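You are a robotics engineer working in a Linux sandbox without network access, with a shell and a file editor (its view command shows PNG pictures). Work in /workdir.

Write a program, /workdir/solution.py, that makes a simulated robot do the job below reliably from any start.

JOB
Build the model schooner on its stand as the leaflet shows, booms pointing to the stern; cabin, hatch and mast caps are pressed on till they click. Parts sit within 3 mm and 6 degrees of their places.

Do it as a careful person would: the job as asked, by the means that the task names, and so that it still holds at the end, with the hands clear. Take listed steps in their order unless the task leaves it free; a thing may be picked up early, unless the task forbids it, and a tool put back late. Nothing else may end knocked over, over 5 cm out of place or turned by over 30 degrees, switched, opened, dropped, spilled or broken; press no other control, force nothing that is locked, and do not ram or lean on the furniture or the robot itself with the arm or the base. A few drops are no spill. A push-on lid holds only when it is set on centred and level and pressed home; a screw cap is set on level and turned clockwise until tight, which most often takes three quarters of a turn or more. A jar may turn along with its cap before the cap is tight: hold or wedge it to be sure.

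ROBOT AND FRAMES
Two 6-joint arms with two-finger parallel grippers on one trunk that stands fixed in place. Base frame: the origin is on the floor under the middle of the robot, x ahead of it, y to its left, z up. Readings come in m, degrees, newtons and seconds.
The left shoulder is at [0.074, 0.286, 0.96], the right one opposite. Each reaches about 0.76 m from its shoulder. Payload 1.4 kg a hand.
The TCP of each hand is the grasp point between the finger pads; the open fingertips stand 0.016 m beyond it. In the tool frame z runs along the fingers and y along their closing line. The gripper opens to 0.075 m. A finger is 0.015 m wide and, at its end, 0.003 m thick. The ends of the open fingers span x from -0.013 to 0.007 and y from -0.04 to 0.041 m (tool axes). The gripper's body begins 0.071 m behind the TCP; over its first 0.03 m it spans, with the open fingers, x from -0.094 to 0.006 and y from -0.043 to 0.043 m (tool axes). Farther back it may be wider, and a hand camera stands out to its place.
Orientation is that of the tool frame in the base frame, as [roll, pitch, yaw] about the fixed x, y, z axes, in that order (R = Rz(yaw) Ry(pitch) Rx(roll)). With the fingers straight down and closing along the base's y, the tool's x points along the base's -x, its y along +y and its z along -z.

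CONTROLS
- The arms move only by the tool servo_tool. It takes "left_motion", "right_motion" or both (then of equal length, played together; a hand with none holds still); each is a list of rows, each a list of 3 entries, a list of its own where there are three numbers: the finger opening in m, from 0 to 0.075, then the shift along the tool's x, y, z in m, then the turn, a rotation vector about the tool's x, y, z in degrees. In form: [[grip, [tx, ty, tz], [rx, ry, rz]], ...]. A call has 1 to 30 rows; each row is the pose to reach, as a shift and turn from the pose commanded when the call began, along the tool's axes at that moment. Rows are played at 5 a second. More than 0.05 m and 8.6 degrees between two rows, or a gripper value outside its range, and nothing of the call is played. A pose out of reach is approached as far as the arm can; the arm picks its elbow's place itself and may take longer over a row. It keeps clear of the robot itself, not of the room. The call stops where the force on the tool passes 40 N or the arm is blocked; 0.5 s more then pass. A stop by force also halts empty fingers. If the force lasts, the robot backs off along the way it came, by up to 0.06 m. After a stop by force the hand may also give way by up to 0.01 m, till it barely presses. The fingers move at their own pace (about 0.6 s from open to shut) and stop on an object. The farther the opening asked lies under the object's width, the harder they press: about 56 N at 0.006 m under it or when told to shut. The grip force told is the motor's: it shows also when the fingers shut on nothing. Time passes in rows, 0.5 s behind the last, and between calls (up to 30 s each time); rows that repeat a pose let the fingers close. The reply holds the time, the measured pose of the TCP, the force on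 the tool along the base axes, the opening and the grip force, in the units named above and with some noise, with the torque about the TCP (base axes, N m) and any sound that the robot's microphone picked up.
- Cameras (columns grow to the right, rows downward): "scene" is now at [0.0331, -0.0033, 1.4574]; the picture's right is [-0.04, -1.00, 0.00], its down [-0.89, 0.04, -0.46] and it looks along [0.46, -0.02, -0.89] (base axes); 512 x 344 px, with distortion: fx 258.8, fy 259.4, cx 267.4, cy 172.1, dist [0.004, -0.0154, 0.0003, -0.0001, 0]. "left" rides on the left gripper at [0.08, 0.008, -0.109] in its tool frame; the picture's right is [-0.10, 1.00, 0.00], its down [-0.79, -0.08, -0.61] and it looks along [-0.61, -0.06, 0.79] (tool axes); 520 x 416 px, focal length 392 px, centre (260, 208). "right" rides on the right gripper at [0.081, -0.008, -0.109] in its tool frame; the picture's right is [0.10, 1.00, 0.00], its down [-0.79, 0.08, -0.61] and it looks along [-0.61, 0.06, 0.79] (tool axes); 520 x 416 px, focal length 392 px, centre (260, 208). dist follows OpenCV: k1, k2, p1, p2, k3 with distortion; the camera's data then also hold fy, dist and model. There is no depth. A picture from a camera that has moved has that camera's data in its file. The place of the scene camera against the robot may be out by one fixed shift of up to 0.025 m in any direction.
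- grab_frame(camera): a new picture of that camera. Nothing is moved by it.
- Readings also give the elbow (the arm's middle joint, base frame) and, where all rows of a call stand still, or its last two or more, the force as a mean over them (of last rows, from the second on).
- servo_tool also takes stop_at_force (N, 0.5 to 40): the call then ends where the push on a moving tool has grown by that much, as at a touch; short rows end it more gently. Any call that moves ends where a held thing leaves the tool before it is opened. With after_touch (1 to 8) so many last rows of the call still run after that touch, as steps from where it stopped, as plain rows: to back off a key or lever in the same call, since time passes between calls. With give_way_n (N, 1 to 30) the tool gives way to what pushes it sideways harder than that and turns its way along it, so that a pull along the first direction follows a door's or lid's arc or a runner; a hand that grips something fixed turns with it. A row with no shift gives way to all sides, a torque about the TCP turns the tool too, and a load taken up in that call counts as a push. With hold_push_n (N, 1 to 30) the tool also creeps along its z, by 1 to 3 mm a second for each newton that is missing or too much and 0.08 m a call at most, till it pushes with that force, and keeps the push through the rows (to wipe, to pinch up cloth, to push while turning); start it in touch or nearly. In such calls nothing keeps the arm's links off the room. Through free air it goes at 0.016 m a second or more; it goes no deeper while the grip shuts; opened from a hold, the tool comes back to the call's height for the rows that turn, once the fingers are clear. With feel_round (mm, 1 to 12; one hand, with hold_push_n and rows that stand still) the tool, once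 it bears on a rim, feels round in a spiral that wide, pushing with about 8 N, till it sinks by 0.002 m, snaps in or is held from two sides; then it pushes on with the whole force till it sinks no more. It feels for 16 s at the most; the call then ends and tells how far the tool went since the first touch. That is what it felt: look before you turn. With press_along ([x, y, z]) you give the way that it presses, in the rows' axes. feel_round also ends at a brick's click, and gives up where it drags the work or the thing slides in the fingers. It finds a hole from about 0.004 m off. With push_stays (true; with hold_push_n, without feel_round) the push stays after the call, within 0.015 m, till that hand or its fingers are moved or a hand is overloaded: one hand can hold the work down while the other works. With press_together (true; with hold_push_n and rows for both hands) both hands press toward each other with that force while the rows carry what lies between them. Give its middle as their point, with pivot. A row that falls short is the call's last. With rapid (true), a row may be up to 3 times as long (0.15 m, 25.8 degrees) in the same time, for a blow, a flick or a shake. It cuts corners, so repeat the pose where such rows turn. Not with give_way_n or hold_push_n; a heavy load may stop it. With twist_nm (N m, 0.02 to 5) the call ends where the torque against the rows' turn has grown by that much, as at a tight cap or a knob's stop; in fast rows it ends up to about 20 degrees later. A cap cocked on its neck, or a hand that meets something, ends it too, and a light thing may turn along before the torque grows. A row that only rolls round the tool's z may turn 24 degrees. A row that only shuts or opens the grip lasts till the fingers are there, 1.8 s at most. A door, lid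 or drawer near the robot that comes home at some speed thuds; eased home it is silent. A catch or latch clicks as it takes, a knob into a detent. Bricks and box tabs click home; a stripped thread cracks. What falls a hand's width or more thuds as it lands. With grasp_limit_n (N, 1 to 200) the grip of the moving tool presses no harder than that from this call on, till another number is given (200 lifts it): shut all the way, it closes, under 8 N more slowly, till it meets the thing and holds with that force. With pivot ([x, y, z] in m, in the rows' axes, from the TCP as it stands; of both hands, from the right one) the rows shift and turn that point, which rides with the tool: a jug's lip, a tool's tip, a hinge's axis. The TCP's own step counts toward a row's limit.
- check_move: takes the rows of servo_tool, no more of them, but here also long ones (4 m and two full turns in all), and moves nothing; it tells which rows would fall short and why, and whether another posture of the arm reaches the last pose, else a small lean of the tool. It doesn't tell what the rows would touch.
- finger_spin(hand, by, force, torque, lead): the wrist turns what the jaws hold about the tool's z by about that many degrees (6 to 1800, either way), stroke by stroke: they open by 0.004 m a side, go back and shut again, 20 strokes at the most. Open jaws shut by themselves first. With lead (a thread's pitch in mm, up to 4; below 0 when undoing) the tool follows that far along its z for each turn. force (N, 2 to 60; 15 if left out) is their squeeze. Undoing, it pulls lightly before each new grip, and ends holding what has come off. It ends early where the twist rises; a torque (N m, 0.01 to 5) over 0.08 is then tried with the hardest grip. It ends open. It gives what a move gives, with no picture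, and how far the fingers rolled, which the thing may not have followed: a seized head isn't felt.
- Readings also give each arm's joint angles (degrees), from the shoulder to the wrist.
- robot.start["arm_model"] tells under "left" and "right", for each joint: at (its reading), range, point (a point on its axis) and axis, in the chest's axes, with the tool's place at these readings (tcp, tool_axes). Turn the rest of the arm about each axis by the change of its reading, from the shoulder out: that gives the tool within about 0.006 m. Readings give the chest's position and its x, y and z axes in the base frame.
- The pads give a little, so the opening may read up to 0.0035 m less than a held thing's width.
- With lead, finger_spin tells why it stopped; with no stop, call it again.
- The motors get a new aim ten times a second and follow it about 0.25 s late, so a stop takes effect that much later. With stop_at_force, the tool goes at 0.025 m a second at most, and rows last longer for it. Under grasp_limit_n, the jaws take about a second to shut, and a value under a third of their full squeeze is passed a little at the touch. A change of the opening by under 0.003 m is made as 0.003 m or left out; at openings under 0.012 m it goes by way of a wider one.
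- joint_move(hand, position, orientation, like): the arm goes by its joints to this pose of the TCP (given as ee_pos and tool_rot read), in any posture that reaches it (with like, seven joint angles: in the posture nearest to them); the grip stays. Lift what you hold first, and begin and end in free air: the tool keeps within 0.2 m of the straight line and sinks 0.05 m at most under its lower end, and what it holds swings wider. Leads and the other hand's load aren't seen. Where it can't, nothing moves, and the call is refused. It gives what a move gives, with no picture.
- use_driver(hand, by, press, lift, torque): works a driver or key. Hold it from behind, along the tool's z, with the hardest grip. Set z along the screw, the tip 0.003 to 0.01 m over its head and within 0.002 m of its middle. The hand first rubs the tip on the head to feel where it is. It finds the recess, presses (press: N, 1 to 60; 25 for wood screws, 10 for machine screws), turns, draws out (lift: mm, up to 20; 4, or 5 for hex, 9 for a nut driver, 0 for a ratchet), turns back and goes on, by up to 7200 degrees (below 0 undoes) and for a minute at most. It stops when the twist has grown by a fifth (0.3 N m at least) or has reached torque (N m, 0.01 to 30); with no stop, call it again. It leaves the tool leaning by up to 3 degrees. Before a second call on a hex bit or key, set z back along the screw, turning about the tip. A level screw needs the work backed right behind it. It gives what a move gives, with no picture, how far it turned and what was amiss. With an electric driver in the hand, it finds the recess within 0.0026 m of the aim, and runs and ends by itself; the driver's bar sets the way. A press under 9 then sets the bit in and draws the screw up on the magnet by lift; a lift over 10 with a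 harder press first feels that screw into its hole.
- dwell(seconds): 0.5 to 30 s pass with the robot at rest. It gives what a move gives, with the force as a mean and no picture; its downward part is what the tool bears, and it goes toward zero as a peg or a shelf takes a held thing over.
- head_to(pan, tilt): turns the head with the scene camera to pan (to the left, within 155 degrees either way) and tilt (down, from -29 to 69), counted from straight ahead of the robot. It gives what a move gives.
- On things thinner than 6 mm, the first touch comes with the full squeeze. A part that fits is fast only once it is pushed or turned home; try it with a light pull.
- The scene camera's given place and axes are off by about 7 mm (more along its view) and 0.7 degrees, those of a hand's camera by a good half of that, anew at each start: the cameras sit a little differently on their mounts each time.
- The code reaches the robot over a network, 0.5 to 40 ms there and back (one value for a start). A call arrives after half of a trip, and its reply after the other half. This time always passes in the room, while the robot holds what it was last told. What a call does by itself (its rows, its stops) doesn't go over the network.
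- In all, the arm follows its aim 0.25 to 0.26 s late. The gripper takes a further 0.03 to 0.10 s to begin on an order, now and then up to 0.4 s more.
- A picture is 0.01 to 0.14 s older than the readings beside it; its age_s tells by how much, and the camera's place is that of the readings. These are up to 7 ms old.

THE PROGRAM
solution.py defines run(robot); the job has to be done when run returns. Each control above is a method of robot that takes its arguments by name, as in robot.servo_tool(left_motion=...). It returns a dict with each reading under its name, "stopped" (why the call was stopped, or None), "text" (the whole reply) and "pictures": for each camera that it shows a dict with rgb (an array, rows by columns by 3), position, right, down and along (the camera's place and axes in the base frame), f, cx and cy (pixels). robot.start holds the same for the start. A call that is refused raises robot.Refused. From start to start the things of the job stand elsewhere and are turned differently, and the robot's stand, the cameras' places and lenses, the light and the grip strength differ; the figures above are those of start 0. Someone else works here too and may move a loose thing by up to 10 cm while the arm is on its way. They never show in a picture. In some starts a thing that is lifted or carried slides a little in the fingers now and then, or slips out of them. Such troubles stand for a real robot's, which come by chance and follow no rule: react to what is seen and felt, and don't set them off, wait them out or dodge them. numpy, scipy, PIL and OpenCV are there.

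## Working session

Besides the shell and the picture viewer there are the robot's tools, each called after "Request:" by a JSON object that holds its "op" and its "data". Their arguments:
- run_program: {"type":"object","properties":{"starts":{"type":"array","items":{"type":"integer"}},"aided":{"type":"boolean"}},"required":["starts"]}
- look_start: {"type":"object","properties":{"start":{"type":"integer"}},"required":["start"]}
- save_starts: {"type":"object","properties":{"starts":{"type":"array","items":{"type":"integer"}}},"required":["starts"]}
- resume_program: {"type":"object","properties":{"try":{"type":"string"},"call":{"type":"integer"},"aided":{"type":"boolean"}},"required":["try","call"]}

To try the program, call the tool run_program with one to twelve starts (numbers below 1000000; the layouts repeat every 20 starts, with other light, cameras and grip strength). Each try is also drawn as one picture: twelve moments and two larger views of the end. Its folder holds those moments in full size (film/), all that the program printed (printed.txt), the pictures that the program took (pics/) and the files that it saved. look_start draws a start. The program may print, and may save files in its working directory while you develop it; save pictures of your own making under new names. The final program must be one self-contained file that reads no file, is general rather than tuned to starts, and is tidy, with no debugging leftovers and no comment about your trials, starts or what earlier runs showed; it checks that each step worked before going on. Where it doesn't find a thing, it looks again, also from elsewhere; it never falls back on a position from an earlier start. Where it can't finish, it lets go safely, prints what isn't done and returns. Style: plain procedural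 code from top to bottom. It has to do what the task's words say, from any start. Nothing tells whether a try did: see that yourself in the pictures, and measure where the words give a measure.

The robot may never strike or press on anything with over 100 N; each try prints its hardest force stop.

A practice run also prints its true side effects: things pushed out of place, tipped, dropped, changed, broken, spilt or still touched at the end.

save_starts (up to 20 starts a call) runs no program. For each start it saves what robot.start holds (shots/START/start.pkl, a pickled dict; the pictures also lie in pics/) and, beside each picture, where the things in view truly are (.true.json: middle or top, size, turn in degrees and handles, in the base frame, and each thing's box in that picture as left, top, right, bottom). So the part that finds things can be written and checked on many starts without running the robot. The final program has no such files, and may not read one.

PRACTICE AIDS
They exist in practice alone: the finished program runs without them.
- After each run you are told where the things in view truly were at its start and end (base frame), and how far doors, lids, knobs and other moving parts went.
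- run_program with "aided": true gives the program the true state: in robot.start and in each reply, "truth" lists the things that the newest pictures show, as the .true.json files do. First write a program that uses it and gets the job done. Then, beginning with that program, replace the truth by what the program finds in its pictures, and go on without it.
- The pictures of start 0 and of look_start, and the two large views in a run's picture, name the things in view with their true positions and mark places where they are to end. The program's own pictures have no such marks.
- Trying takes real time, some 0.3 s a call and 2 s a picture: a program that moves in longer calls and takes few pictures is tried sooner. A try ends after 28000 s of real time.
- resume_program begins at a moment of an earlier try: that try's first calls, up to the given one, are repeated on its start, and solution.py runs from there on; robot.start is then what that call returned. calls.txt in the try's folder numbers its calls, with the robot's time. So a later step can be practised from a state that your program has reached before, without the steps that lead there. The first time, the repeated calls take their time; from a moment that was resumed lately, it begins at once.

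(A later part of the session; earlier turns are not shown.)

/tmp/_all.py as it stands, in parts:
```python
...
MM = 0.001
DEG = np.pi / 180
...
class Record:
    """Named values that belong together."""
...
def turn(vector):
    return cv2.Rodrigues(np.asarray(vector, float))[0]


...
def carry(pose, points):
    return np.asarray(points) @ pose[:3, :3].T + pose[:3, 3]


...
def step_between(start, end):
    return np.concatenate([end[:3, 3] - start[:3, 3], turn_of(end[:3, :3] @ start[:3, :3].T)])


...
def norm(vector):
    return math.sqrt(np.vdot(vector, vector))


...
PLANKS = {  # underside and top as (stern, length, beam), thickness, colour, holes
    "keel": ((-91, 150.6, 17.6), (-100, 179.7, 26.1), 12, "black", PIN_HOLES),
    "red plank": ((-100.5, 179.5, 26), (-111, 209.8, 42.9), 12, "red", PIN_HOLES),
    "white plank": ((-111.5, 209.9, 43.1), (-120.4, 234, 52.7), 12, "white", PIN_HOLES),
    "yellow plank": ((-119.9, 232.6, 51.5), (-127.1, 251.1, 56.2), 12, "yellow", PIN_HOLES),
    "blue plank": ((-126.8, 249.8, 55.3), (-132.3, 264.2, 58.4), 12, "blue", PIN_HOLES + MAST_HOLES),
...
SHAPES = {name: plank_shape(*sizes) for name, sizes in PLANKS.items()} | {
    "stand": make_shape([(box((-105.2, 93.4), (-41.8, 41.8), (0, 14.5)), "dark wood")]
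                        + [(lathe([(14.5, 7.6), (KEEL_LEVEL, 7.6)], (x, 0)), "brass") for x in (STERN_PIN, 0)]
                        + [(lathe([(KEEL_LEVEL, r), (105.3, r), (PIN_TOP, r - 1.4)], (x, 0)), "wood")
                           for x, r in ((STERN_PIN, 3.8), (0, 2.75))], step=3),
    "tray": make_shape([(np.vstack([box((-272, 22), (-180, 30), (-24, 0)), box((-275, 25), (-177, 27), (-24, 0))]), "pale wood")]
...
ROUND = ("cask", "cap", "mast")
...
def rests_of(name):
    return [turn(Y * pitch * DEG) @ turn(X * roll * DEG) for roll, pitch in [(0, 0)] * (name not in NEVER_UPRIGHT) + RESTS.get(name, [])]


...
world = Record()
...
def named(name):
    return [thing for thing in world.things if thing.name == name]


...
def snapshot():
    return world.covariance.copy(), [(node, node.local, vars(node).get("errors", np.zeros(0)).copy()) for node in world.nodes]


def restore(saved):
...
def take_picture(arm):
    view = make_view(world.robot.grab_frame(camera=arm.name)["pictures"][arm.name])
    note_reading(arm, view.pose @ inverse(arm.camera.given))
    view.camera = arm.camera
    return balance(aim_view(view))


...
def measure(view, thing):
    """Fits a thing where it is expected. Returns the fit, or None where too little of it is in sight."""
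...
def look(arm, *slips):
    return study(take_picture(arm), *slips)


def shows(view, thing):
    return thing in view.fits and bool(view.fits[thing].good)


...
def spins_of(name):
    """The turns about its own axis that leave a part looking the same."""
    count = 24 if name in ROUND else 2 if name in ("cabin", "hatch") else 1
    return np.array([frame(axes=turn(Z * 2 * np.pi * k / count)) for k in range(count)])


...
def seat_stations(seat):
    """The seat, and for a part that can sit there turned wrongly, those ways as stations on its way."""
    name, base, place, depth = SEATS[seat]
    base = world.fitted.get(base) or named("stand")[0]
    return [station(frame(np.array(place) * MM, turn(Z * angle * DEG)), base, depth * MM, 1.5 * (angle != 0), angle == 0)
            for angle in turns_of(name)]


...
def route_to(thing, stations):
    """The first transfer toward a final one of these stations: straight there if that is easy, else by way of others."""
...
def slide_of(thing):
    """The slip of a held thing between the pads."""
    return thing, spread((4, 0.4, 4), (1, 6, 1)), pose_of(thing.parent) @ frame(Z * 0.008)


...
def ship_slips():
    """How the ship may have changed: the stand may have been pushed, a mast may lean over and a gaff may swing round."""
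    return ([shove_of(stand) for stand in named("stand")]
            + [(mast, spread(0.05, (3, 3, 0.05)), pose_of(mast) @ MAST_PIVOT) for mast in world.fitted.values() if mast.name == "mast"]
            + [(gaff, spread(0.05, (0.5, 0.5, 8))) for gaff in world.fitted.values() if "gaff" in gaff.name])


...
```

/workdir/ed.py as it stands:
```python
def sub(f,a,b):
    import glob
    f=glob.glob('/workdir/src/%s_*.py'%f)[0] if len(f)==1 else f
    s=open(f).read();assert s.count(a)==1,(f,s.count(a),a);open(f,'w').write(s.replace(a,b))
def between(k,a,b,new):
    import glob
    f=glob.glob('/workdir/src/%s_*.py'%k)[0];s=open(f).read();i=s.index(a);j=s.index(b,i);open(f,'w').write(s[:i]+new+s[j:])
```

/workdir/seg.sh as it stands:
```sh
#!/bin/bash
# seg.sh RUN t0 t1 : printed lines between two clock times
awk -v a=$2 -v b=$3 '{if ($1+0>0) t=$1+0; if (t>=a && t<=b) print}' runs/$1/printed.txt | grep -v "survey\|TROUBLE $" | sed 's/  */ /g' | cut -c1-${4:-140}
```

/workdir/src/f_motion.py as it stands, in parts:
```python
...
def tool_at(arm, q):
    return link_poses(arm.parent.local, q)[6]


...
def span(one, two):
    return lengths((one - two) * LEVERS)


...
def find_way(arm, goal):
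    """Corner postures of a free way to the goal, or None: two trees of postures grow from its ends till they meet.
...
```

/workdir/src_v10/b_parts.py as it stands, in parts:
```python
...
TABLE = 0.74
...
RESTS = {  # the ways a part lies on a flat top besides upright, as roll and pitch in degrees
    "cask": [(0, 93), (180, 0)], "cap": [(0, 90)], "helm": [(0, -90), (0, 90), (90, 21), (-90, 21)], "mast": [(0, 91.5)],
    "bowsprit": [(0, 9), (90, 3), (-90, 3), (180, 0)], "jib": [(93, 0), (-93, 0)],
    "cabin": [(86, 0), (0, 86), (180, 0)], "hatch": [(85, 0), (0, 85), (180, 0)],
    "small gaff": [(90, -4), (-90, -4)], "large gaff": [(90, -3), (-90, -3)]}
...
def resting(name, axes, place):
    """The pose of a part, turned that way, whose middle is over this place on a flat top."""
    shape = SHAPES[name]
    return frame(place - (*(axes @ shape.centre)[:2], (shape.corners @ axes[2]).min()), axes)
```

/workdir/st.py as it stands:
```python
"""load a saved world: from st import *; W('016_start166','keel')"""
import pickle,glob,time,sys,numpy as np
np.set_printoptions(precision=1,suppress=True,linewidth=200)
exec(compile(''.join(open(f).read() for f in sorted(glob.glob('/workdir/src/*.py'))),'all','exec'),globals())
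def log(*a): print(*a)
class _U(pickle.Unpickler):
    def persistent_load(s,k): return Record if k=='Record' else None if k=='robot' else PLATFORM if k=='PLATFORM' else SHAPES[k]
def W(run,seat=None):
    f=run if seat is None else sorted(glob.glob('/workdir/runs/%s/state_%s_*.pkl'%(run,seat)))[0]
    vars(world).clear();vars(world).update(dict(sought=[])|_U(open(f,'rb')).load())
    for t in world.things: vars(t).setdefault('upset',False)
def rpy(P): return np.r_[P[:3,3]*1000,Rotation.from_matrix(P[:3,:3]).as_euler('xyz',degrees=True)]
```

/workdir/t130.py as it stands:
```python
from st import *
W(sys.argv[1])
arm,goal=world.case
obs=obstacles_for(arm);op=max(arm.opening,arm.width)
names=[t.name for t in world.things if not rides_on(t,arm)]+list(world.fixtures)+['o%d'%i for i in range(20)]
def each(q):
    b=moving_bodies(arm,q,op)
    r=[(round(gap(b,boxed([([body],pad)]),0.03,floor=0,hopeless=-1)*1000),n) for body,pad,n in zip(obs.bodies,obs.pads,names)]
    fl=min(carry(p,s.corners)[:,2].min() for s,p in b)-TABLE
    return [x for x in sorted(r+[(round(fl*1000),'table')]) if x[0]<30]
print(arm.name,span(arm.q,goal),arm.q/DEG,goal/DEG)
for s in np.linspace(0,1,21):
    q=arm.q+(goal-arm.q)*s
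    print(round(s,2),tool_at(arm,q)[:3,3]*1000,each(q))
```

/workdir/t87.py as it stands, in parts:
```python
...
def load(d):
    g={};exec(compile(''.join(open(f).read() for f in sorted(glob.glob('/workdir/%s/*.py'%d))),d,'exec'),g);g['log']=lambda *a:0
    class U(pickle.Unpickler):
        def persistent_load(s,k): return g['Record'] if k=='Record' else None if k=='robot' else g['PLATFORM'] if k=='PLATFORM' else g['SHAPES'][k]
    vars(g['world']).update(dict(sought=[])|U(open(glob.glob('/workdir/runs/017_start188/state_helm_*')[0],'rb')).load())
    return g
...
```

```bash
cd /workdir && export OMP_NUM_THREADS=1 OPENBLAS_NUM_THREADS=1 && cat >> t130.py <<'E'
r=find_way(arm,goal)
for a,b in zip(r,r[1:]):
    print('leg',span(a,b))
    for q in np.linspace(a,b,9): print(tool_at(arm,q)[:3,3]*1000,each(q))
E
python t130.py v/ways/296_0608_69_hard.pkl | tail -22; ls v/ways | grep hard; ls v/watch | tail -3
```

```text
1.0 [328.1  58.  775.6] [(15, 'table')]
  hard way 0.013 0.03 32
leg 0.6402764434409908
[447.1 480.3 776.2] [(-44, 'left'), (12, 'blue plank'), (14, 'table')]
[480.  423.5 802.2] [(-6, 'left')]
[502.4 360.8 829.8] []
[513.3 294.1 858.8] []
[511.9 225.8 889.2] []
[497.8 158.3 920.8] []
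[471.3  94.3 953.4] []
[433.2  36.1 987. ] []
[ 384.5  -13.9 1021.2] []
leg 0.4320494510044863
[ 384.5  -13.9 1021.2] []
[383.1 -11.6 984.3] []
[379.5  -7.1 948.9] []
[374.   -0.5 915. ] []
[367.    8.  882.9] []
[358.6  18.3 852.9] []
[349.2  30.2 824.9] []
[338.9  43.5 799.1] [(24, 'table')]
[328.1  58.  775.6] [(15, 'table')]
296_0608_69_hard.pkl
296_086.pkl
296_105.pics
296_105.pkl
```

```bash
cd /workdir && cat t124.py; grep -n "rests_of" src/*.py; sed -n '/^def free_stations/,/^def /p;/^def off_the_ground/,/^def /p' src/h_plan.py; grep -n '"helm"' src/*.py | cut -c1-220
```

```text
from shv import *
S={s['n']:s for s in pickle.load(open('runs/025_start287/shots.pkl','rb'))}
vars(world).update(things=[],head=None,sought=[])
RESTS['helm'].append((180,-17));RESTS['helm'].append((180,17))
for ns in ((204,205),(224,225),(240,241),(262,263),(264,265),(280,281),(298,299),(448,449),(857,858)):
    V=[]
    for n in ns:
        v=shot_view(S[n]);v.blockers=v.own;v.camera=1;V.append(v)
    p=[t for t in S[ns[0]]['things'] if t[2]][0][1];m=carry(p,SHAPES['helm'].centre)
    F=[joint_fit('helm',f.pose,V,l) for v in V for f in sightings(v,'helm',m,0.015)[:5] for l in (False,True)]
    F.sort(key=lambda f:-f.merit)
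    print(ns,*['%.2f/%.2f/%.0f up %s z %.1f |'%(f.support,f.score,f.merit,np.round(np.arcsin(f.pose[2,:3])/DEG),(carry(f.pose,SHAPES['helm'].corners)[:,2].min()-TABLE)*1000) for f in F[:2]])
    S[ns[0]]['things']=S[ns[1]]['things']=[('helm',F[0].pose,True)]
mont([draw(S[n],4,40) for n in (204,205,224,225,240,241,262,263,280,281,448,449)],'v/a.png',6)
src/b_parts.py:114:def rests_of(name):
src/g_find.py:133:    for rest, ground in itertools.product(rests_of(name), grounds_near(place, name)):
src/h_plan.py:51:    ups = np.array([rest[2] for rest in rests_of(name)])
src/h_plan.py:272:    rests = rests or [rest for rest in rests_of(thing.name) if thing.name != "cask" or rest[2, 2] < 0.9]
def off_the_ground(name, tools, width, margins):
    """The shifts that keep these grips' fingertips over the ground when the part lies with that side up."""
    ups = np.array([rest[2] for rest in rests_of(name)])
    ups = ups[(tools[:, :3, 2] @ ups.T).argmin(1)]
    tips = box((-5, 7), (-width / 2 - 7, width / 2 + 7), (16,)) * MM @ tools[:, :3, :3].transpose(0, 2, 1) + tools[:, None, :3, 3]
    lacking = (SHAPES[name].corners @ ups.T).min(0) + margins - dots(tips, ups[:, None]).min(1)
    return ups * np.maximum(0, lacking)[:, None]


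def grip_family(name, count, axis, width, middle, halves, slants=(), by_heel=False):
def free_stations(thing, count, rests=()):
    """Places on the table and on the tray, clear of other things, where the part can be put down."""
    (rooms, ground), reserved, found = free_ground(thing), boxed([(world.reserved + [PLATFORM], 0)]), []
    rests = rests or [rest for rest in rests_of(thing.name) if thing.name != "cask" or rest[2, 2] < 0.9]
    for rest in rests:
        x, y, yaw = world.random.uniform((0.2, -0.6, 0), (0.58, 0.6, 2 * np.pi), (30000 if thing.name in BIG else 1500, 3)).T
        poses = np.tile(np.eye(4), (len(x), 1, 1))
        poses[:, :3, :3], poses[:, 0, 3], poses[:, 1, 3] = Rotation.from_rotvec(np.outer(yaw, Z)).as_matrix(), x, y
        lying = resting(thing.name, rest, np.zeros(3))
        outline = carry(lying, thing.shape.cloud)
        outline = outline[np.unique((outline[:, :2] / (0.2 * thing.shape.radius)).round(), axis=0, return_index=True)[1].tolist()
                          + ConvexHull(outline[:, :2]).vertices.tolist()]
        u, v = np.moveaxis(project(MAP, outline @ poses[:, :3, :3].transpose(0, 2, 1) + poses[:, None, :3, 3] + Z * TABLE)
                           .astype(int).clip(0, MAP.size - 1), -1, 0)
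        room = rooms[v, u].min(1)
        free = np.flatnonzero(room > (0.008 if thing.name == "stand" else 0.016 if thing.name in PLANKS else 0.025))
        places = (station(shifted(poses[k] @ lying, Z * ground[v[k, 0], u[k, 0]]), cost=2 * max(0, 1 - room[k] / 0.05)) for k in free)
        found += itertools.islice((place for place in places if gap([(thing.shape, place.local)], reserved, floor=0) > 0.015),
                                  math.ceil(count / len(rests)))
    return found + pile_stations(thing)


def leaning_stations(thing, places):
src/b_parts.py:77:    "helm": helm_shape(),
src/b_parts.py:88:    "cask": [(0, 93), (180, 0)], "cap": [(0, 90)], "helm": [(0, -90), (0, 90), (90, 21), (-90, 21)], "mast": [(0, 91.5)],
src/b_parts.py:92:NEVER_UPRIGHT = ("helm", "bowsprit", "mast", "jib")
src/b_parts.py:98:    "helm": ("helm", "deck", (-114.5, 0, 10), 9),
src/b_parts.py:111:BORES = {"mast": 3.9, "cask": 2.7, "helm": 2.95, "bowsprit": 2.95, "jib": 2.95}
src/g_find.py:6:LOOK_ALIKES = ("cask", "helm", "cap")
src/g_find.py:237:    lenience = 0.04 * min(world.sought.count(name) + (name == "helm"), 3)
src/h_plan.py:30:    "helm": [(Y, 10.8, (0, 0, 8), (5.4, 0, 8), 0), (X, 14, (-1.6, 0, 9), (0, 5, 7), 0.6),
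src/h_plan.py:294:    for place in places if thing.name in ("cabin", "hatch", "helm", "bowsprit") else ():
src/h_plan.py:308:            for place in places if place.depth and not place.rest and thing.name in ("helm", "bowsprit")]
src/h_plan.py:321:    return (0, 90, 180, 270) if name in ("helm", "bowsprit", "jib") else (0, -50, 50, -130, 130, 180) if "gaff" in name else (0,)
src/j_main.py:5:SMALL = ("large gaff", "cabin", "hatch", "bowsprit", "cap", "cask", "helm", "mast", "jib", "small gaff")
src/j_main.py:319:                cost += 100 if not is_loose(thing) or thing.socket else 4 if thing.name in PLANKS else 2 if thing.name == "helm" else 1.2
```

```bash
cd /workdir && sed -n 1,135p src/h_plan.py; sed -n '/^def helm_shape/,/^$/p' src/b_parts.py; sed -n 108,123p src/b_parts.py
```

```text
# ---------------------------------------------------------------- planning grips and the stations on a part's way

def plank_grips(name):
    """Planks are gripped across their top edges, best near the middle."""
    (_, (stern, length, beam), thickness, _, _) = PLANKS[name]
    return [(Y, beam * width, (stern + along * length, 0, thickness - 0.5), (span * length, 0, 0), cost)
            for along, span, width, cost in ((0.46, 0.13, 1, 0), (0.22, 0.06, 0.97, 1.5), (0.68, 0.05, 0.96, 1.5), (0.08, 0.06, 0.85, 3))]


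def sleeve_grips():
    """A gaff is gripped by its sleeve; where it lies flat, the fingertips only just get round that."""
    grips = [(turn(Z * angle * DEG) @ Y, 13.7, (0, 0, 42), (0, 0, 34), abs(angle) / 40) for angle in (0, -25, 25, -45, 45)]
    for side, flip in itertools.product((1, -1), repeat=2):
        axes = turn(Z * side * 71 * DEG)
        grips.append((axes @ Y * flip, 13.7, axes @ (3.5, 0, 42), (0, 0, 30), 6, sorted((20 * flip, 110 * flip))))
    return grips


# closing axis, width, middle and half sizes of the gripped patch, cost;
# for some also the range of the fingers' slant, and whether only the pads' slanting heels touch
GRIPS = {name: plank_grips(name) for name in PLANKS} | {
    "stand": [(turn(Z * angle * DEG) @ Y, 5.5, (0, 0, 65), (0, 0, 38), abs(angle) / 100) for angle in range(-75, 91, 15)],
    "cabin": [(Y, 33.5, (0, 0, 10), (10, 0, 7.8), 0), (X, 37.8, (0, 0, 10), (0, 10, 7.8), 0.1), (Z, 17.8, (0, 0, 8.9), (15, 14, 0), 0.3)],
    "hatch": [(Y, 31.3, (0, 0, 7), (9, 0, 5.8), 0), (X, 27.5, (0, 0, 7), (0, 9, 5.8), 0), (Z, 12.8, (0, 0, 6.4), (12, 13, 0), 0.3)],
    "bowsprit": [(Y, 10.1, (0, 0, 5), (12, 0, 5), 0), (Y, 9.5, (34, 0, 5), (18, 0, 5), 1), (Z, 9.9, (31, 0, 5), (24, 3, 0), 0.5),
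                 (X, 68, (22, 0, 5), (0, 3, 5), 1.5)]
    + [(X * flip, 68, (22, 1.6 * side, 6), (0, 1, 3), 2, sorted((-45 * side * flip, -64 * side * flip)))
       for side in (1, -1) for flip in (1, -1)],
    "cask": [(Y, 13.7, (0, 0, 8.5), (0, 0, 5), 0), (Z, 25.7, (0, 0, 3.85), (1.2, 1.2, 0), 4)],
    "helm": [(Y, 10.8, (0, 0, 8), (5.4, 0, 8), 0), (X, 14, (-1.6, 0, 9), (0, 5, 7), 0.6),
             (Y, 20.8, (-7.6, 0, 12.4), (1, 0, 0), 3), (Z, 25, (0, 0, 3.5), (1.6, 1.6, 0), 3)],
    "mast": [(Y, 7.5, (0, 0, 85), (0, 0, 40), 0)],
    "jib": [(Y, 10.8, (0, 0, 13), (5.4, 0, 12), 0), (X, 10.8, (0, 0, 12), (0, 5.4, 11), 0.2), (Y, 2.2, (-8, 0, 52), (20, 0, 18), 0.5)]
    + [(X * side, 10.8, (0, 4.2 * side, 18), (0, 1.2, 6), 1, (-56, -45), True) for side in (1, -1)],
    "small gaff": sleeve_grips(), "large gaff": sleeve_grips(),
    "cap": [(Y, 14.6, (0, 0, 6), (0, 0, 5.5), 0)],
}
GRIP_SETS = {}
FINGER_CORNERS = np.unique(FINGERS[1].corners, axis=0)
ROOMY, SLACK, HOVER, TRANSFER = 0.005, 0.008, 0.015, 3.0


def spins_of(name):
    """The turns about its own axis that leave a part looking the same."""
    count = 24 if name in ROUND else 2 if name in ("cabin", "hatch") else 1
    return np.array([frame(axes=turn(Z * 2 * np.pi * k / count)) for k in range(count)])


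def off_the_ground(name, tools, width, margins):
    """The shifts that keep these grips' fingertips over the ground when the part lies with that side up."""
    ups = np.array([rest[2] for rest in rests_of(name)])
    ups = ups[(tools[:, :3, 2] @ ups.T).argmin(1)]
    tips = box((-5, 7), (-width / 2 - 7, width / 2 + 7), (16,)) * MM @ tools[:, :3, :3].transpose(0, 2, 1) + tools[:, None, :3, 3]
    lacking = (SHAPES[name].corners @ ups.T).min(0) + margins - dots(tips, ups[:, None]).min(1)
    return ups * np.maximum(0, lacking)[:, None]


def grip_family(name, count, axis, width, middle, halves, slants=(), by_heel=False):
    """Tool poses that pinch this patch and keep clear of the rest of the part; a cost for doing either barely; where they touch."""
    shape, random = SHAPES[name], np.random.default_rng(2)
    patch = box(*(np.linspace(m - h, m + h, min(int(1.4 * h), 30) + 1) for m, h in zip(middle, halves))) * MM
    along = Rotation.from_rotvec(np.outer(random.uniform(*slants or (0, 360), count) * DEG, axis)).apply(X if axis[2] else -Z)
    across = np.outer(random.choice((1,) if slants else (-1, 1), count), axis)
    poses = np.tile(np.eye(4), (count, 1, 1))
    poses[:, :3, :3] = np.stack([np.cross(across, along), across, along], -1)
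    depths = 0.5 + 13 * random.random(count) ** 1.5
    on_pad = np.column_stack([random.uniform(*(-4 - depths, -4) if by_heel else (-5, 6), count), 0 * depths, 16 - depths]) * MM
    poses[:, :3, 3] = random.choice(patch, count) - (poses[:, :3, :3] @ on_pad[..., None])[..., 0]
    poses[::2, :3, 3] += off_the_ground(name, poses, width, random.uniform(2, 3.5, count) * MM)[::2]
    x, _, z = np.moveaxis((patch - poses[:, None, :3, 3]) @ poses[:, :3, :3], -1, 0) / MM
    touch = np.clip([(16 - z) / 4, (z + 11) / 4, (7 - x) / 2, (x + 5 + 0.3 * (16 - z)) / 2], 0, 1).prod(0) + 1e-9
    points = (np.vstack([shape.cloud[::2], shape.corners[::3]]) - poses[:, None, :3, 3]) @ poses[:, :3, :3]
    free = np.array([clearance(PALM, each).min() > 4 * MM for each in points])
    points[..., 1] = abs(points[..., 1]) - (width + 3) * MM / 2
    rooms = np.array([clearance(FINGERS[1], each[each[:, 1] > -MM] * (1, 0, 1) + Y * 2 * MM).min(initial=0.004) for each in points])
    shares = touch.sum(1) / np.percentile(touch.sum(1), 80)
    keep, costs = free & (rooms > 1.5 * MM) & (shares > 0.15), 3 * np.maximum(0, 1 - shares) ** 2 + 5 * (1 - rooms / 0.004) ** 2
    return poses[keep], costs[keep], (touch @ patch / touch.sum(1, keepdims=True))[keep]


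def grips_of(name):
    """Many poses of the tool on a part, each with its width, the lines that the pads align, and a cost."""
    if name not in GRIP_SETS:
        shape, rows = SHAPES[name], []
        for axis, width, middle, halves, cost, *slants in GRIPS[name]:
            count = int((2000 if name in ROUND else 4000 if slants else 7000) / len(GRIPS[name]) ** 0.5)
            for pose, more, contact in zip(*grip_family(name, count, axis, width, middle, halves, *slants)):
                off_centre = norm(np.cross(contact - shape.centre * (name in PLANKS, 0, 1), axis))
                rows.append((pose, width * MM, np.array(halves) > 0, cost + more + off_centre / 0.08))
        GRIP_SETS[name] = Record(**dict(zip(("poses", "widths", "lines", "costs"), map(np.array, zip(*rows)))))
    return GRIP_SETS[name]


def station(local, parent=None, depth=0.0, cost=0.0, final=False, rest=None):
    """A place for a part: on a flat top, or that deep in or on something. From some it comes to rest at another station."""
    return Record(local=local, parent=parent, depth=depth, cost=cost, final=final, rest=rest)


def strain(arm, tools):
    """A cost for coming near the joints' limits or near the end of the arm's reach."""
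    q = joints_for(arm.parent.local, tools)
    spare, stretch = leeway(arm, q), np.maximum(0, 1 - (q[..., 2] - LOWEST[2]) / (45 * DEG))
    costs = np.maximum(0, 1 - spare / (20 * DEG)) ** 2 + np.maximum(0, 1 - spare / (7 * DEG)) ** 2
    return np.where(spare.min(-1) > DEG, costs.sum(-1) + 1.5 * stretch ** 2, np.inf)


def yielding(arm, tools):
    """How far the wrist's joints, all together, give way to each newton that the fingertips press down with."""
    q = joints_for(arm.parent.local, tools)
    tips, pitch = tools[..., :3, 3] + tools[..., :3, 2] * 0.012, q[..., 1:4].sum(-1)
    root = (tools @ inverse(FLANGE))[..., :3, 3]
    ahead = np.stack([np.cos(q[..., 0]), np.sin(q[..., 0]), 0 * pitch], -1)
    out, aside = dots(tips - root, ahead), np.cross(ahead, tips - root)[..., 2]
    return np.hypot(out + WRIST * np.cos(pitch), aside) / STIFFNESS[3]


def rough_costs(arm, tools, widths, depth, obstacles, least):
    """The cost of each tool pose from the arm's reach and from how near the hand's corners come to things."""
    costs = strain(arm, tools)
    index = np.flatnonzero(np.isfinite(costs))
    costs[index] = np.maximum(costs[index], strain(arm, frame(Z * (depth + HOVER if depth else 0.004)) @ tools[index]))
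    finger = FINGER_CORNERS + Y * (widths[index, None, None] + SLACK) / 2
    body = np.tile(np.vstack([PALM.corners, CAMERA_STALK[arm.name].corners]), (len(index), 1, 1))
    points = np.hstack([finger, finger * (1, -1, 1), body]) @ tools[index, :3, :3].transpose(0, 2, 1) + tools[index, None, :3, 3]
    room, (x, y, z) = points[..., 2] - TABLE, np.moveaxis(points, 2, 0).copy()
    for (shape, pose), low, high in zip(obstacles.bodies, obstacles.low - ROOMY, obstacles.high + ROOMY):
        if len(index) and (np.maximum(low - tools[0, :3, 3], tools[0, :3, 3] - high) < 0.2).all():
            near = (x > low[0]) & (x < high[0]) & (y > low[1]) & (y < high[1]) & (z > low[2]) & (z < high[2])
            if near.any():
                near &= room.min(1, keepdims=True) > least
                room[near] = np.minimum(room[near], clearance(shape, carry(inverse(pose), points[near])))
    tips, rest = room[:, :2 * len(FINGER_CORNERS)].min(1), room[:, 2 * len(FINGER_CORNERS):].min(1)
    cramps = 2.5 * np.maximum(0, 1 - tips / 0.005) ** 2 + np.maximum(0, 1 - rest / 0.02) ** 2
    costs[index] += np.where((tips > 1.6 * least) & (rest > 3 * least), 0.3 * (1 + tools[index, 2, 2]) + cramps, np.inf)
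    return costs
def helm_shape():
    spokes = [10.8 * np.array((0, np.cos(a), np.sin(a))) for a in np.arange(4) * 45 * DEG]
    wheel = [(rod((-7.6, 0, 12.4) - spoke, (-7.6, 0, 12.4) + spoke, 0.7), "brass") for spoke in spokes]
    wheel.append((lathe([(-8.6, 7), (-8, 7.6), (-7.2, 7.6), (-6.6, 7)])[:, (2, 1, 0)] + (0, 0, 12.4), "brass"))
    shape = make_shape([(square([(0, 5.4), (16.4, 5.4)]), "wood"), SQUARE_PEG, *wheel], step=1.5)
    shape.shares *= np.where(shape.owners < 2, 1, 0.4 * (shape.kinds == 0))
    return shape

    "fore cap": ("cap", "foremast", (0, 0, MAST_TOP - 8), 8),
}
CLICKING = ("cabin", "hatch", "cap")
BORES = {"mast": 3.9, "cask": 2.7, "helm": 2.95, "bowsprit": 2.95, "jib": 2.95}


def rests_of(name):
    return [turn(Y * pitch * DEG) @ turn(X * roll * DEG) for roll, pitch in [(0, 0)] * (name not in NEVER_UPRIGHT) + RESTS.get(name, [])]


def resting(name, axes, place):
    """The pose of a part, turned that way, whose middle is over this place on a flat top."""
    shape = SHAPES[name]
    return frame(place - (*(axes @ shape.centre)[:2], (shape.corners @ axes[2]).min()), axes)
```

```bash
cd /workdir && export OMP_NUM_THREADS=1 OPENBLAS_NUM_THREADS=1 && cat > t132.py <<'E'
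from st import *
# stable rests of the model hulls
for name in ('helm','bowsprit','cask','cap','cabin','hatch','jib','small gaff','large gaff','mast'):
    s=SHAPES[name];H=ConvexHull(s.corners)
    ws=[];cs=[]
    for so in s.solids:
        h=ConvexHull(so.points);c0=so.points.mean(0);T=so.points[h.simplices]
        v=abs(np.linalg.det(T-c0))/6;ws.append(so.weight);cs.append(((T.sum(1)+c0)/4*v[:,None]).sum(0)/v.sum())
    c=np.average(cs,0,ws)
    # roll downhill from many directions
    D=np.random.default_rng(0).normal(size=(3000,3));D/=np.linalg.norm(D,axis=1)[:,None];P=s.corners[H.vertices]-c
    for it in range(1500):
        low=P[(D@P.T).argmin(1)];g=low-(low*D).sum(1)[:,None]*D
        D=D+g/ (np.linalg.norm(g,axis=1)[:,None]+1e-9)*0.004;D/=np.linalg.norm(D,axis=1)[:,None]
    ups=np.array([(r@sp[:3,:3])[2] for r in rests_of(name) for sp in spins_of(name)])
    out=[]
    while len(D):
        m=D@D[0]>np.cos(6*DEG) if name not in ROUND else abs(np.arcsin(D[:,2])-np.arcsin(D[0,2]))<4*DEG
        u=D[0];out.append((m.sum()/30,np.degrees(np.arctan2(u[1],u[2])),-np.degrees(np.arcsin(u[0])),np.degrees(np.arccos(min(1,(ups@u).max())))));D=D[~m]
    print(name,'c',c*1000);[print('   %.1f%% roll %.0f pitch %.0f off %.0f'%o) for o in sorted(out,reverse=True) if o[0]>0.3]
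E
python t132.py
```

```text
helm c [-1.4 -0.   7.9]
   27.8% roll 38 pitch -90 off 0
   18.7% roll 3 pitch 90 off 0
   14.7% roll 90 pitch 24 off 3
   14.3% roll -90 pitch 24 off 3
   8.0% roll -70 pitch 5 off 25
   7.8% roll -180 pitch 29 off 61
   7.6% roll 70 pitch 5 off 25
   0.9% roll -0 pitch 0 off 90
bowsprit c [17.7  0.   4.6]
   32.7% roll -90 pitch 3 off 0
   32.6% roll 90 pitch 3 off 0
   20.9% roll -180 pitch 0 off 0
   8.4% roll 0 pitch 10 off 1
   1.1% roll -51 pitch -90 off 90
   0.6% roll 72 pitch 3 off 18
   0.4% roll -75 pitch 3 off 15
   0.4% roll 3 pitch 90 off 81
cask c [-0.  -0.   7.5]
   93.3% roll -90 pitch -36 off 7
   6.5% roll 180 pitch -0 off 0
cap c [ 0.  -0.   6.5]
   62.8% roll -90 pitch -18 off 3
   17.2% roll 0 pitch 0 off 0
   16.9% roll -180 pitch -41 off 49
   3.1% roll 180 pitch -0 off 90
cabin c [0. 0. 9.]
   28.7% roll -0 pitch -0 off 0
   27.9% roll 180 pitch -0 off 0
   12.0% roll 87 pitch -0 off 1
   11.6% roll -87 pitch 0 off 1
   10.1% roll 2 pitch -86 off 0
   9.6% roll -1 pitch 86 off 0
hatch c [0.  0.  6.5]
   31.1% roll -0 pitch -0 off 0
   30.0% roll 180 pitch 0 off 0
   11.6% roll 0 pitch -85 off 0
   10.9% roll 2 pitch 85 off 0
   8.6% roll 85 pitch 0 off 0
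   7.5% roll -85 pitch 0 off 0
jib c [-1.2 -0.  41.4]
   47.8% roll -95 pitch 5 off 5
   46.2% roll 95 pitch 5 off 5
   0.8% roll 180 pitch 45 off 88
   0.8% roll 0 pitch 30 off 93
   0.5% roll 0 pitch -87 off 90
   0.4% roll 132 pitch 34 off 50
small gaff c [-12.7  -0.   40.7]
   45.3% roll -90 pitch -5 off 1
   43.9% roll 90 pitch -5 off 1
   1.9% roll -4 pitch 90 off 90
   1.6% roll -0 pitch -3 off 3
   0.7% roll 90 pitch 1 off 5
   0.7% roll -90 pitch 39 off 43
   0.7% roll 90 pitch 17 off 21
   0.6% roll -90 pitch 18 off 22
   0.6% roll -90 pitch 7 off 11
   0.5% roll 90 pitch 27 off 31
   0.4% roll 90 pitch 37 off 41
   0.4% roll -90 pitch 31 off 35
large gaff c [-24.5  -0.   42.7]
   48.8% roll -90 pitch -3 off 0
   47.0% roll 90 pitch -4 off 1
   2.1% roll 0 pitch -1 off 1
   0.9% roll -5 pitch 90 off 90
   0.3% roll 180 pitch 21 off 91
mast c [ 0.   0.  43.7]
   99.9% roll -92 pitch -41 off 4
```

```bash
cd /workdir && export OMP_NUM_THREADS=1 OPENBLAS_NUM_THREADS=1 && grep -n '"cap"' src/b_parts.py | head -3 && python - <<'E'
from ed import *
sub('b','''NEVER_UPRIGHT =''','''RARE_RESTS = {"helm": [(180, 26), (70, 5), (-70, 5)], "cap": [(180, 0), (180, 45)], "bowsprit": [(0, -90)]}  # after a fall
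NEVER_UPRIGHT =''')
between('b','def rests_of(name):','def resting(','''def rests_of(name, rare=False):
    angles = [(0, 0)] * (name not in NEVER_UPRIGHT) + RESTS.get(name, []) + RARE_RESTS.get(name, []) * rare
    return [turn(Y * pitch * DEG) @ turn(X * roll * DEG) for roll, pitch in angles]


''')
sub('g','itertools.product(rests_of(name), grounds_near','itertools.product(rests_of(name, name in world.sought), grounds_near')
E
sed -i "s/sought=\[\])/sought=['helm'])/; /^RESTS\['helm'\]/d" t124.py; head -12 shv.py; python t124.py
```

```text
84:    "cap": make_shape([(lathe([(0, 7.3), (7.1, 7.3), (11.4, 7), (14.6, 3.3)]), "brass")], [ring_mark((0, 0, 0), 3.9, -Z)], step=1.5),
88:    "cask": [(0, 93), (180, 0)], "cap": [(0, 90)], "helm": [(0, -90), (0, 90), (90, 21), (-90, 21)], "mast": [(0, 91.5)],
93:ROUND = ("cask", "cap", "mast")
"""shv.py RUN scale cols n[:half] ...  -> v/a.png (overlay of the believed state on logged pictures)"""
import dev;dev.load(globals());from dev import *
from mont import mont
def shot_view(s):
    v=make_view(dict(rgb=s['rgb'] if s['rgb'].ndim==3 else cv2.imdecode(s['rgb'],1),f=s['focal'],cx=s['centre'][0]+.5,cy=s['centre'][1]+.5,position=s['pose'][:3,3],right=s['pose'][:3,0],down=s['pose'][:3,1],along=s['pose'][:3,2]))
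    v.own=[];v.rgb=cv2.imdecode(s['rgb'],1)
    for h,(base,q,w) in s['arms'].items():
        b=arm_bodies(Record(parent=Record(local=base),name=h,q=q,width=w));v.own+=b[:3] if h==s['hand'] else b
    return v
def draw(s,scale,half=None,bare=False):
    v=shot_view(s);T=[(SHAPES[n],p,m) for n,p,m in s['things']];main=[t for t in T if t[2]] or T[:1]
    crop=None
(204, 205) 0.41/0.63/13 up [-26.  -2. -64.] z -0.7 | 0.40/0.61/13 up [-27.  -1. -63.] z -0.3 |
(224, 225) 0.49/0.69/17 up [-28.  -1. -62.] z -0.2 | 0.49/0.68/16 up [-27.  -2. -63.] z -0.1 |
(240, 241) 0.33/0.58/9 up [-27.  -1. -63.] z -0.5 | 0.34/0.57/7 up [-29.   0. -61.] z -0.5 |
(262, 263) 0.21/0.30/7 up [-26.  -1. -64.] z -0.1 | 0.21/0.30/6 up [-26.  -0. -64.] z -0.1 |
(264, 265) 0.41/0.64/15 up [-28.  -1. -62.] z 0.1 | 0.45/0.67/14 up [-29.  -1. -61.] z -1.6 |
(280, 281) 0.46/0.68/17 up [-28.  -1. -62.] z 0.2 | 0.47/0.68/14 up [-29.  -0. -61.] z -0.4 |
(298, 299) 0.38/0.63/13 up [-28.  -1. -62.] z -0.2 | 0.37/0.62/13 up [-27.  -0. -63.] z -0.6 |
(448, 449) 0.44/0.66/15 up [-28.   0. -62.] z 0.3 | 0.47/0.69/15 up [-29.   0. -61.] z -0.3 |
(857, 858) 0.40/0.64/13 up [-27.   1. -63.] z 0.2 | 0.40/0.63/13 up [-28.   1. -62.] z 0.4 |
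```

```bash
cd /workdir && export OMP_NUM_THREADS=1 OPENBLAS_NUM_THREADS=1 && sed -i 's/\[(180, 26), (70, 5)/[(180, 28), (70, 5)/; s/(180, 45)\]/(180, 41)]/' src/b_parts.py && ls runs/025_start287/state_* | head -20 && cat > t133.py <<'E'
from st import *
for name,seat,idx in (('helm','helm',4),('helm','helm',5),('cap','main cap',2),('cap','main cap',3)):
  for yaw in (0,130):
    W('025_start281','hatch' if name=='helm' else 'jib')
    t=named(name)[0]
    t.local=resting(name,turn(Z*yaw*DEG)@rests_of(name,True)[idx],np.array([0.3,0.05,TABLE]));t.parent=None;t.socket=None
    t0=time.process_time();p=route_to(t,seat_stations(seat))
    print(name,idx,yaw,p and (p.arm.name,len(p.way),round(p.value,1),round(p.width*1000,1)),round(time.process_time()-t0),flush=True)
E
python t133.py; ls v/watch | grep 287 | tail -2
```

```text
runs/025_start287/state_blue_plank_295.pkl
runs/025_start287/state_cabin_359.pkl
runs/025_start287/state_deck_327.pkl
runs/025_start287/state_hatch_403.pkl
runs/025_start287/state_helm_460.pkl
runs/025_start287/state_keel_110.pkl
runs/025_start287/state_red_plank_177.pkl
runs/025_start287/state_white_plank_225.pkl
runs/025_start287/state_yellow_plank_259.pkl
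helm 4 0 ('right', 2, np.float32(16.7), np.float64(20.8)) 2
helm 4 130 ('left', 2, np.float32(13.0), np.float64(20.8)) 1
helm 5 0 ('right', 2, np.float32(10.1), np.float64(14.0)) 1
helm 5 130 ('left', 2, np.float32(10.3), np.float64(14.0)) 1
cap 2 0 ('right', 2, np.float32(12.2), np.float64(14.6)) 4
cap 2 130 ('right', 2, np.float32(12.2), np.float64(14.6)) 3
cap 3 0 ('right', 2, np.float32(10.5), np.float64(14.6)) 4
cap 3 130 ('right', 2, np.float32(9.5), np.float64(14.6)) 3
287_180.pics
287_180.pkl
```

```bash
cd /workdir && export OMP_NUM_THREADS=1 OPENBLAS_NUM_THREADS=1 && grep -n -E "#1(6[5-9]|7[0-9]|8[0-2]) " runs/025_start287/printed.txt | cut -c1-150 | head -3; T=$(grep -E "#168 " runs/025_start287/printed.txt | awk '{print $1}'); ./seg.sh 025_start287 $T 1175 | cut -c1-170 | head -70; sed -n '/^def say/,/^def /p' devlog.py | head -20
```

```text
331:1075   #165 survey n9
332:1078   #166 survey n3 bad tray
333:1088   inspect helm [479.7 -42.4 748.7] #167 #168 helm 0.51/0.78/27 helm 0.46/0.70/15
1088 inspect helm [479.7 -42.4 748.7] #167 #168 helm 0.51/0.78/27 helm 0.46/0.70/15
1088 THINGS missing [] off ('stand',) ('mast',) ('mast',) ('jib',) ('small ',) ('large ',) ('bowspr',) ('cap',) ('cap',) ('cask',) ('cask',)
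1088 helm left legs 1 lean value 7.3 width 10.8 tilt 42 to [464.8 209.1 840.7]
1104 #169 hover helm 0.55/0.77/68 s2 n2
1106 #170 hover helm 0.55/0.74/68 s2 n2
1109 grip miss [ 1.9 3.3 -5.9]
1112 grip miss [ 0.6 3.8 -6. ]
1114 grip miss [ 0.8 3.3 -4.6]
1115 width 10.9 of 10.8 moved [-0.7 -1.4 4.3]
1118 #171 lifted helm 0.60/0.77/35 s2 n2
1128 #172 over helm 0.62/0.74/35 s2 deck 0.62/0.65/12 s1 n3
1140 #173 right helm 0.26/0.40/24 s2 deck 0.71/1.00/78 s4 n10
1140 seen [-1.3 -0.1 8.3]
1143 run in 0.4 5.8
1143 slipped helm None 0.4 0.57 [10. -0.1 6. 0. 5.5 -0.2]
1143 #174 right helm 0.60/0.57/20 s9 deck 0.73/1.00/78 s3 n10
1143 #175 left helm BAD 0.32/0.37/16 s0 deck 0.76/0.87/17 s1 n3
1143 seen [ 3.4 0.2 -5.8]
1146 run in 1.2 7.0
1148 run in 0.5 6.1
1148 slipped helm None 0.47 0.63 [14.3 0.1 3.7 0.2 -4.3 0.3]
1148 #176 right helm 0.55/0.63/26 s10 deck 0.74/1.00/78 s3 n10
1148 #177 left helm BAD 0.35/0.36/17 s10 deck 0.72/0.80/13 s1 n3
1148 seen [ 6.4 0.3 -6.2]
1152 run in 0.6 5.1
1154 run in 0.2 6.8
1154 #178 right helm BAD 0.31/0.33/42 s4 deck 0.72/0.96/78 s1 n10
1154 #179 left helm BAD 0.26/0.30/51 s11 deck unseen n2
1154 seen [0.1 0.3 6.8]
1158 peck 0 0 [ 0.1 -0.4 -9.7]
1158 #180 right helm 0.57/0.51/18 s1 deck 0.70/0.96/77 s2 n10
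1158 #181 left helm BAD 0.31/0.20/5 s10 deck 0.84/0.82/14 s1 n3
1158 seen [ 0.7 -0.5 -10. ]
1160 down 0 [ 2. -1.6 -4.5]
1164 heard thud
1166 #182 check helm 0.55/0.51/19 s1 deck 0.73/1.00/77 s1 n10
1166 #183 check helm BAD 0.10/0.15/23 s3 deck 0.77/0.78/10 s0 n3
1171 #184 check helm BAD 0.01/0.04/56 s0 deck 0.80/1.06/55 s2 n6
def say(what, thing, view, *more):
    out = []
    for t in dict.fromkeys(t for t in (thing, *more) if t):
        f = view.fits.get(t)
        out.append(t.name[:6] + (' %s%.2f/%.2f/%.0f s%.0f' % ('' if f.good else 'BAD ', f.support, f.score, f.count, f.surprise) if f else ' unseen'))
    bad = [t.name[:6] for t, f in view.fits.items() if not f.good and t is not thing]
    log('  #%d' % view.number, what, *out, 'n%d' % len(view.fits), *(['bad', *bad] if bad else []), *(_err(thing) if thing else []))
    _shot(what, thing, view, view.number)
def say_fits(name, pose, fits, views):
```

```bash
cd /workdir && export OMP_NUM_THREADS=1 OPENBLAS_NUM_THREADS=1 && python - <<'E'
from ed import *
between('i','def watch(thing, eyes):','    place = _sys._getframe(1)','''def check_slide(thing, before):
    """A held part seems to have slid far; that is taken back if the hand's own camera shows it clearly better as it was before."""
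    view, after = take_picture(thing.parent), snapshot()
    slid_fit = measure(view, thing)
    restore(before)
    old_fit = measure(view, thing)
    log("  slide", *(fit and (round(fit.score, 2), round(fit.count), fit.good) for fit in (old_fit, slid_fit)))  #D
    if not (old_fit and old_fit.good) or (slid_fit and slid_fit.score > old_fit.score - 0.1):
        restore(after)


def watch(thing, eyes):
    """Sees where a held part and its seat are; either may have moved, which the first eye that sees it tells best."""
    views, before, middle = [], snapshot(), carry(thing.local, thing.shape.centre)
    for eye in eyes:
        views.append(look(eye, *ship_slips(), *[slide_of(thing)] * (not any(shows(view, thing) for view in views))))
    if norm(carry(thing.local, thing.shape.centre) - middle) > 3 * MM:
        check_slide(thing, before)
''')
E
cat > t134.py <<'E'
import st
from st import *
import os
st.say=lambda *a:None;st._sys=sys
L=[];st.log=lambda *a:L.append(a)
for f in sorted(glob.glob(sys.argv[1])):
    W(f);thing,eyes,place=world.case;pics=pickle.load(open(f[:-3]+'pics','rb'))
    if thing.name in PLANKS: continue
    P={e.name:p for e,p in zip(eyes,pics)}
    world.robot=Record(grab_frame=lambda camera:dict(pictures={camera:P[camera]}))
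    h=thing.local
    try: watch(thing,eyes)
    except (KeyError,Trouble) as e: L.append(('  slide?',repr(e)))
    if any('slide' in a[0] for a in L): print(os.path.basename(f),thing.name,step_between(h,thing.local)[:3]*1000,L,flush=True)
    L.clear()
E
python t134.py 'v/watch/287*.pkl'; grep -h "slipped" runs/02[045]_start*/printed.txt | grep -v Trouble | awk '{print $3}' | sort | uniq -c; ps aux | grep harvest | head -3
```

```text
287_174.pkl helm [ 0.   0.1 -0. ] [('  slipped', 'helm', None, np.float64(0.4), np.float64(0.57), array([10. , -0.1,  6. ,  0. ,  5.5, -0.2])), ('  slide', (np.float64(0.69), 15, np.True_), (np.float64(0.38), 16, np.False_)), ('  seen', array([ 0.5, -0.1,  5.8]))]
287_176.pkl helm [13.9  0.3  1.7] [('  slipped', 'helm', None, np.float64(0.47), np.float64(0.63), array([14.3,  0.1,  3.7,  0.2, -4.3,  0.3])), ('  slide', (np.float64(0.32), 45, np.False_), (np.float64(0.35), 17, np.False_)), ('  seen', array([ 6.4,  0.3, -6.2]))]
     33 None
      8 blue
     47 bowsprit
     22 cabin
     50 cap
     95 cask
      6 deck
     39 hatch
     90 helm
     40 jib
     31 keel
    129 large
    376 mast
     11 red
    132 small
    290 stand
      7 white
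     17 yellow
agent    15763  0.0  0.0   4320  2612 ?        S    18:15   0:00 grep harvest
```

```bash
cd /workdir && cat > t135.py <<'E'
import glob,re,numpy as np,collections
R=collections.defaultdict(list)
for f in sorted(glob.glob('runs/02[045]_start*/printed.txt')):
    name=None;last=None
    for l in open(f):
        m=re.match(r'\s*(\d+) ([a-z ]+?) (left|right) legs',l)
        if m: name=m[2]
        m=re.match(r'\s*(\d+)\s+down (\d) \[(.*)\]',l)
        if m: v=np.array(m[3].split(),float);last=(v[2::3].max(),int(m[2]),f[5:17],m[1])
        elif last and 'heard' not in l: R[name].append(last);last=None
for n,v in R.items():
    print(n,len(v),np.percentile([x[0] for x in v],(5,50,95)).round(1),[(float(a),b,c,d) for a,b,c,d in sorted(v)[:3]])
E
python t135.py
```

```text
keel 36 [-1.  -0.1  0.3] [(-2.3, 0, '024_start270', '477'), (-1.1, 0, '025_start281', '531'), (-0.9, 0, '024_start268', '396')]
red plank 39 [-1.  -0.1  0.2] [(-1.6, 0, '025_start299', '592'), (-1.1, 0, '025_start282', '494'), (-1.0, 0, '024_start270', '556')]
white plank 33 [-0.7 -0.2  0.2] [(-1.0, 0, '025_start281', '811'), (-0.8, 0, '025_start299', '761'), (-0.6, 0, '020_start252', '738')]
yellow plank 32 [-0.5 -0.1  0.3] [(-0.7, 0, '024_start265', '633'), (-0.6, 0, '024_start273', '1280'), (-0.5, 0, '020_start244', '685')]
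blue plank 32 [-0.5 -0.1  0.1] [(-0.5, 0, '020_start242', '705'), (-0.5, 0, '020_start255', '828'), (-0.5, 0, '025_start291', '863')]
deck 32 [-0.5 -0.1  0.2] [(-0.6, 0, '020_start247', '793'), (-0.6, 1, '025_start286', '1160'), (-0.5, 0, '020_start241', '1050')]
cabin 32 [0.3 0.9 1.3] [(-0.3, 1, '024_start265', '801'), (0.1, 2, '024_start273', '1499'), (0.4, 1, '020_start252', '999')]
hatch 32 [0.  0.8 1.1] [(-0.3, 2, '024_start268', '1098'), (-0.1, 1, '020_start257', '1088'), (0.1, 1, '025_start281', '1171')]
helm 71 [-1.4 -0.2  0.2] [(-4.5, 0, '025_start287', '1160'), (-3.4, 0, '020_start252', '2439'), (-2.3, 0, '024_start265', '935')]
bowsprit 42 [-1.8 -1.  -0.2] [(-1.9, 0, '020_start242', '1442'), (-1.9, 0, '024_start272', '1619'), (-1.8, 0, '020_start241', '1432')]
cask 63 [-1.  -0.4  0.2] [(-1.4, 0, '020_start241', '1530'), (-1.1, 0, '024_start263', '1538'), (-1.0, 0, '020_start244', '1812')]
mast 62 [-0.5  0.   0.2] [(-1.1, 1, '020_start251', '1551'), (-0.7, 0, '025_start286', '1686'), (-0.7, 1, '024_start265', '1248')]
large gaff 32 [-1.3 -0.6  0.3] [(-1.5, 0, '020_start247', '1712'), (-1.3, 0, '024_start268', '1984'), (-1.3, 0, '024_start272', '1931')]
small gaff 36 [-1.6 -0.6  0. ] [(-5.5, 0, '020_start241', '1920'), (-2.4, 0, '020_start241', '2089'), (-1.3, 0, '024_start260', '2038')]
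jib 37 [-1.1 -0.5  0. ] [(-2.5, 0, '024_start270', '2065'), (-1.7, 0, '020_start259', '1706'), (-1.0, 1, '025_start281', '2078')]
cap 80 [-0.9  0.1  0.8] [(-1.5, 0, '020_start241', '2413'), (-1.1, 0, '024_start265', '2013'), (-1.0, 0, '025_start282', '2532')]
stand 12 [-0.2  0.   0.5] [(-0.4, 1, '025_start286', '571'), (-0.1, 0, '025_start291', '487'), (0.0, 0, '020_start251', '383')]
```

```bash
cd /workdir && for a in "020_start252 2436 2460" "020_start241 1900 1935" "020_start241 2080 2110" "024_start270 2060 2085" "024_start265 932 950"; do echo == $a; ./seg.sh $a | cut -c1-130 | head -14; done
```

```text
== 020_start252 2436 2460
2436 grip miss [0.7 0.8 0.6]
2437 width 12.5 of 14.0 moved [-0.3 -0.5 -0.3]
2439 down 0 [-0.2 -1.6 -3.4]
2443 #426 check helm 0.45/0.71/50 s4 deck 0.69/0.94/62 s2 n10
2449 slipped large gaff None 0.69 0.76 [ 0. -0. -0. -0.4 0.3 0.5]
2449 #427 check helm 0.41/0.67/54 s7 deck 0.64/0.79/49 s5 n8 bad yellow
2449 seat helm [-0.1 0.5 -0. -0.2 -0.1 -1.9]
2449 FITTED helm
2455 #428 ship deck 0.69/0.96/149 s3 n21 bad tray
== 020_start241 1900 1935
1900 run in 0.8 5.7
1903 run in 0.7 6.0
1903 slipped mast None 0.5 0.95 [-0.1 -0.3 -0. 2. 0.1 0. ]
1903 slipped small gaff None 0.46 0.64 [ -0.3 -3.1 15.6 3.4 -12.2 1.5]
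1903 #341 left small 0.36/0.64/142 s27 mast 0.62/0.95/95 s26 n5 bad jib
1903 #342 right small BAD 0.12/0.34/117 s1 mast 0.63/0.93/29 s20 n4
1903 seen [-12.4 16.7 -5.6]
1906 run in 0.5 6.3
1906 slipped mast None 0.85 0.97 [ 0.1 -0.1 0. 0.8 1.2 0.1]
1906 #343 left small 0.24/0.51/137 s11 mast 0.70/1.03/96 s5 n6 bad jib tray
1906 #344 right small BAD 0.11/0.38/116 s14 mast 0.79/1.06/27 s14 n7
1906 seen [ 2.5 -1.3 7.3]
1910 peck 0 0 [-0.6 0.6 -7.8]
1910 #345 left small 0.31/0.57/126 s7 mast 0.86/1.18/87 s3 n6 bad jib
== 020_start241 2080 2110
2083 down 0 [-1.6 -1.9 63.5]
2085 down 0 [-0.2 -1.7 34.8]
2087 down 0 [-0. -1.6 6.3]
2089 down 0 [-0.2 -0.2 -2.4]
2094 #379 check small 0.47/0.72/32 s2 mast 0.80/1.02/26 s1 n6
2094 #380 check small 0.68/0.96/145 s2 mast 0.82/1.08/33 s17 n5
2094 seat small gaff [-0.1 0.1 -0.1 -0.1 -0.1 0.8]
2094 FITTED small gaff
2094 jib right legs 1 value 7.8 width 10.8 tilt 47 to [ 493.1 -140.8 837.5]
2107 #381 hover jib 0.72/0.99/158 s1 n2
2109 #382 hover jib 0.67/0.93/138 s2 n2
== 024_start270 2060 2085
2062 peck 3 0 [ 0.8 1.7 -7.7]
2062 slipped large gaff None 0.76 0.88 [-0. -0. -0. -0. -0.2 -5.8]
2062 slipped stand None 0.72 0.81 [-0.2 0.3 0. -0.1 -0.1 0.8]
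2062 #363 left jib 0.39/0.51/91 s6 deck 0.73/0.86/52 s10 n15 bad cask white 
2062 #364 right jib 0.40/0.49/107 s5 deck 0.67/0.80/67 s1 n12 bad red pl
2062 seen [ 1.4 -0.5 -8.9]
2065 down 0 [ 1. -1. -2.5]
2071 slipped mast None 0.46 0.66 [-0.1 -0.1 0. 1.5 -1. 0.1]
2071 #365 check jib 0.53/0.78/168 s8 deck 0.71/0.88/55 s7 n15 bad white 
2071 #366 check jib 0.65/0.95/149 s3 deck 0.70/0.90/79 s1 n13 bad white 
2071 seat jib [-0.1 0. 0.5 -0.2 -1.1 -1.5]
2071 FITTED jib
2071 cap right legs 1 value 5.3 width 14.6 tilt 44 to [475.5 18.6 958.3]
2082 #367 hover cap 0.84/1.09/45 s2 n13
== 024_start265 932 950
 933 peck 0 0 [-0.7 -1.4 -7.7]
 933 #167 left helm BAD 0.48/0.42/23 s4 deck 0.48/0.62/20 s2 n17 bad large keel
 933 #168 right helm unseen deck 0.52/0.75/38 s0 n5 bad white 
 933 seen [-0.9 -0.7 -7.6]
 935 down 0 [-0.8 -1.1 -2.3]
 941 helm left legs 1 value 3.9 width 14.0 tilt 29 to [486.3 127.3 838. ]
 950 slipped helm None 0.67 0.8 [ 0.1 0.7 -0.1 -0.8 -1. 0.3]
 950 #169 hover helm 0.56/0.80/52 s9 n14 bad blue p
```

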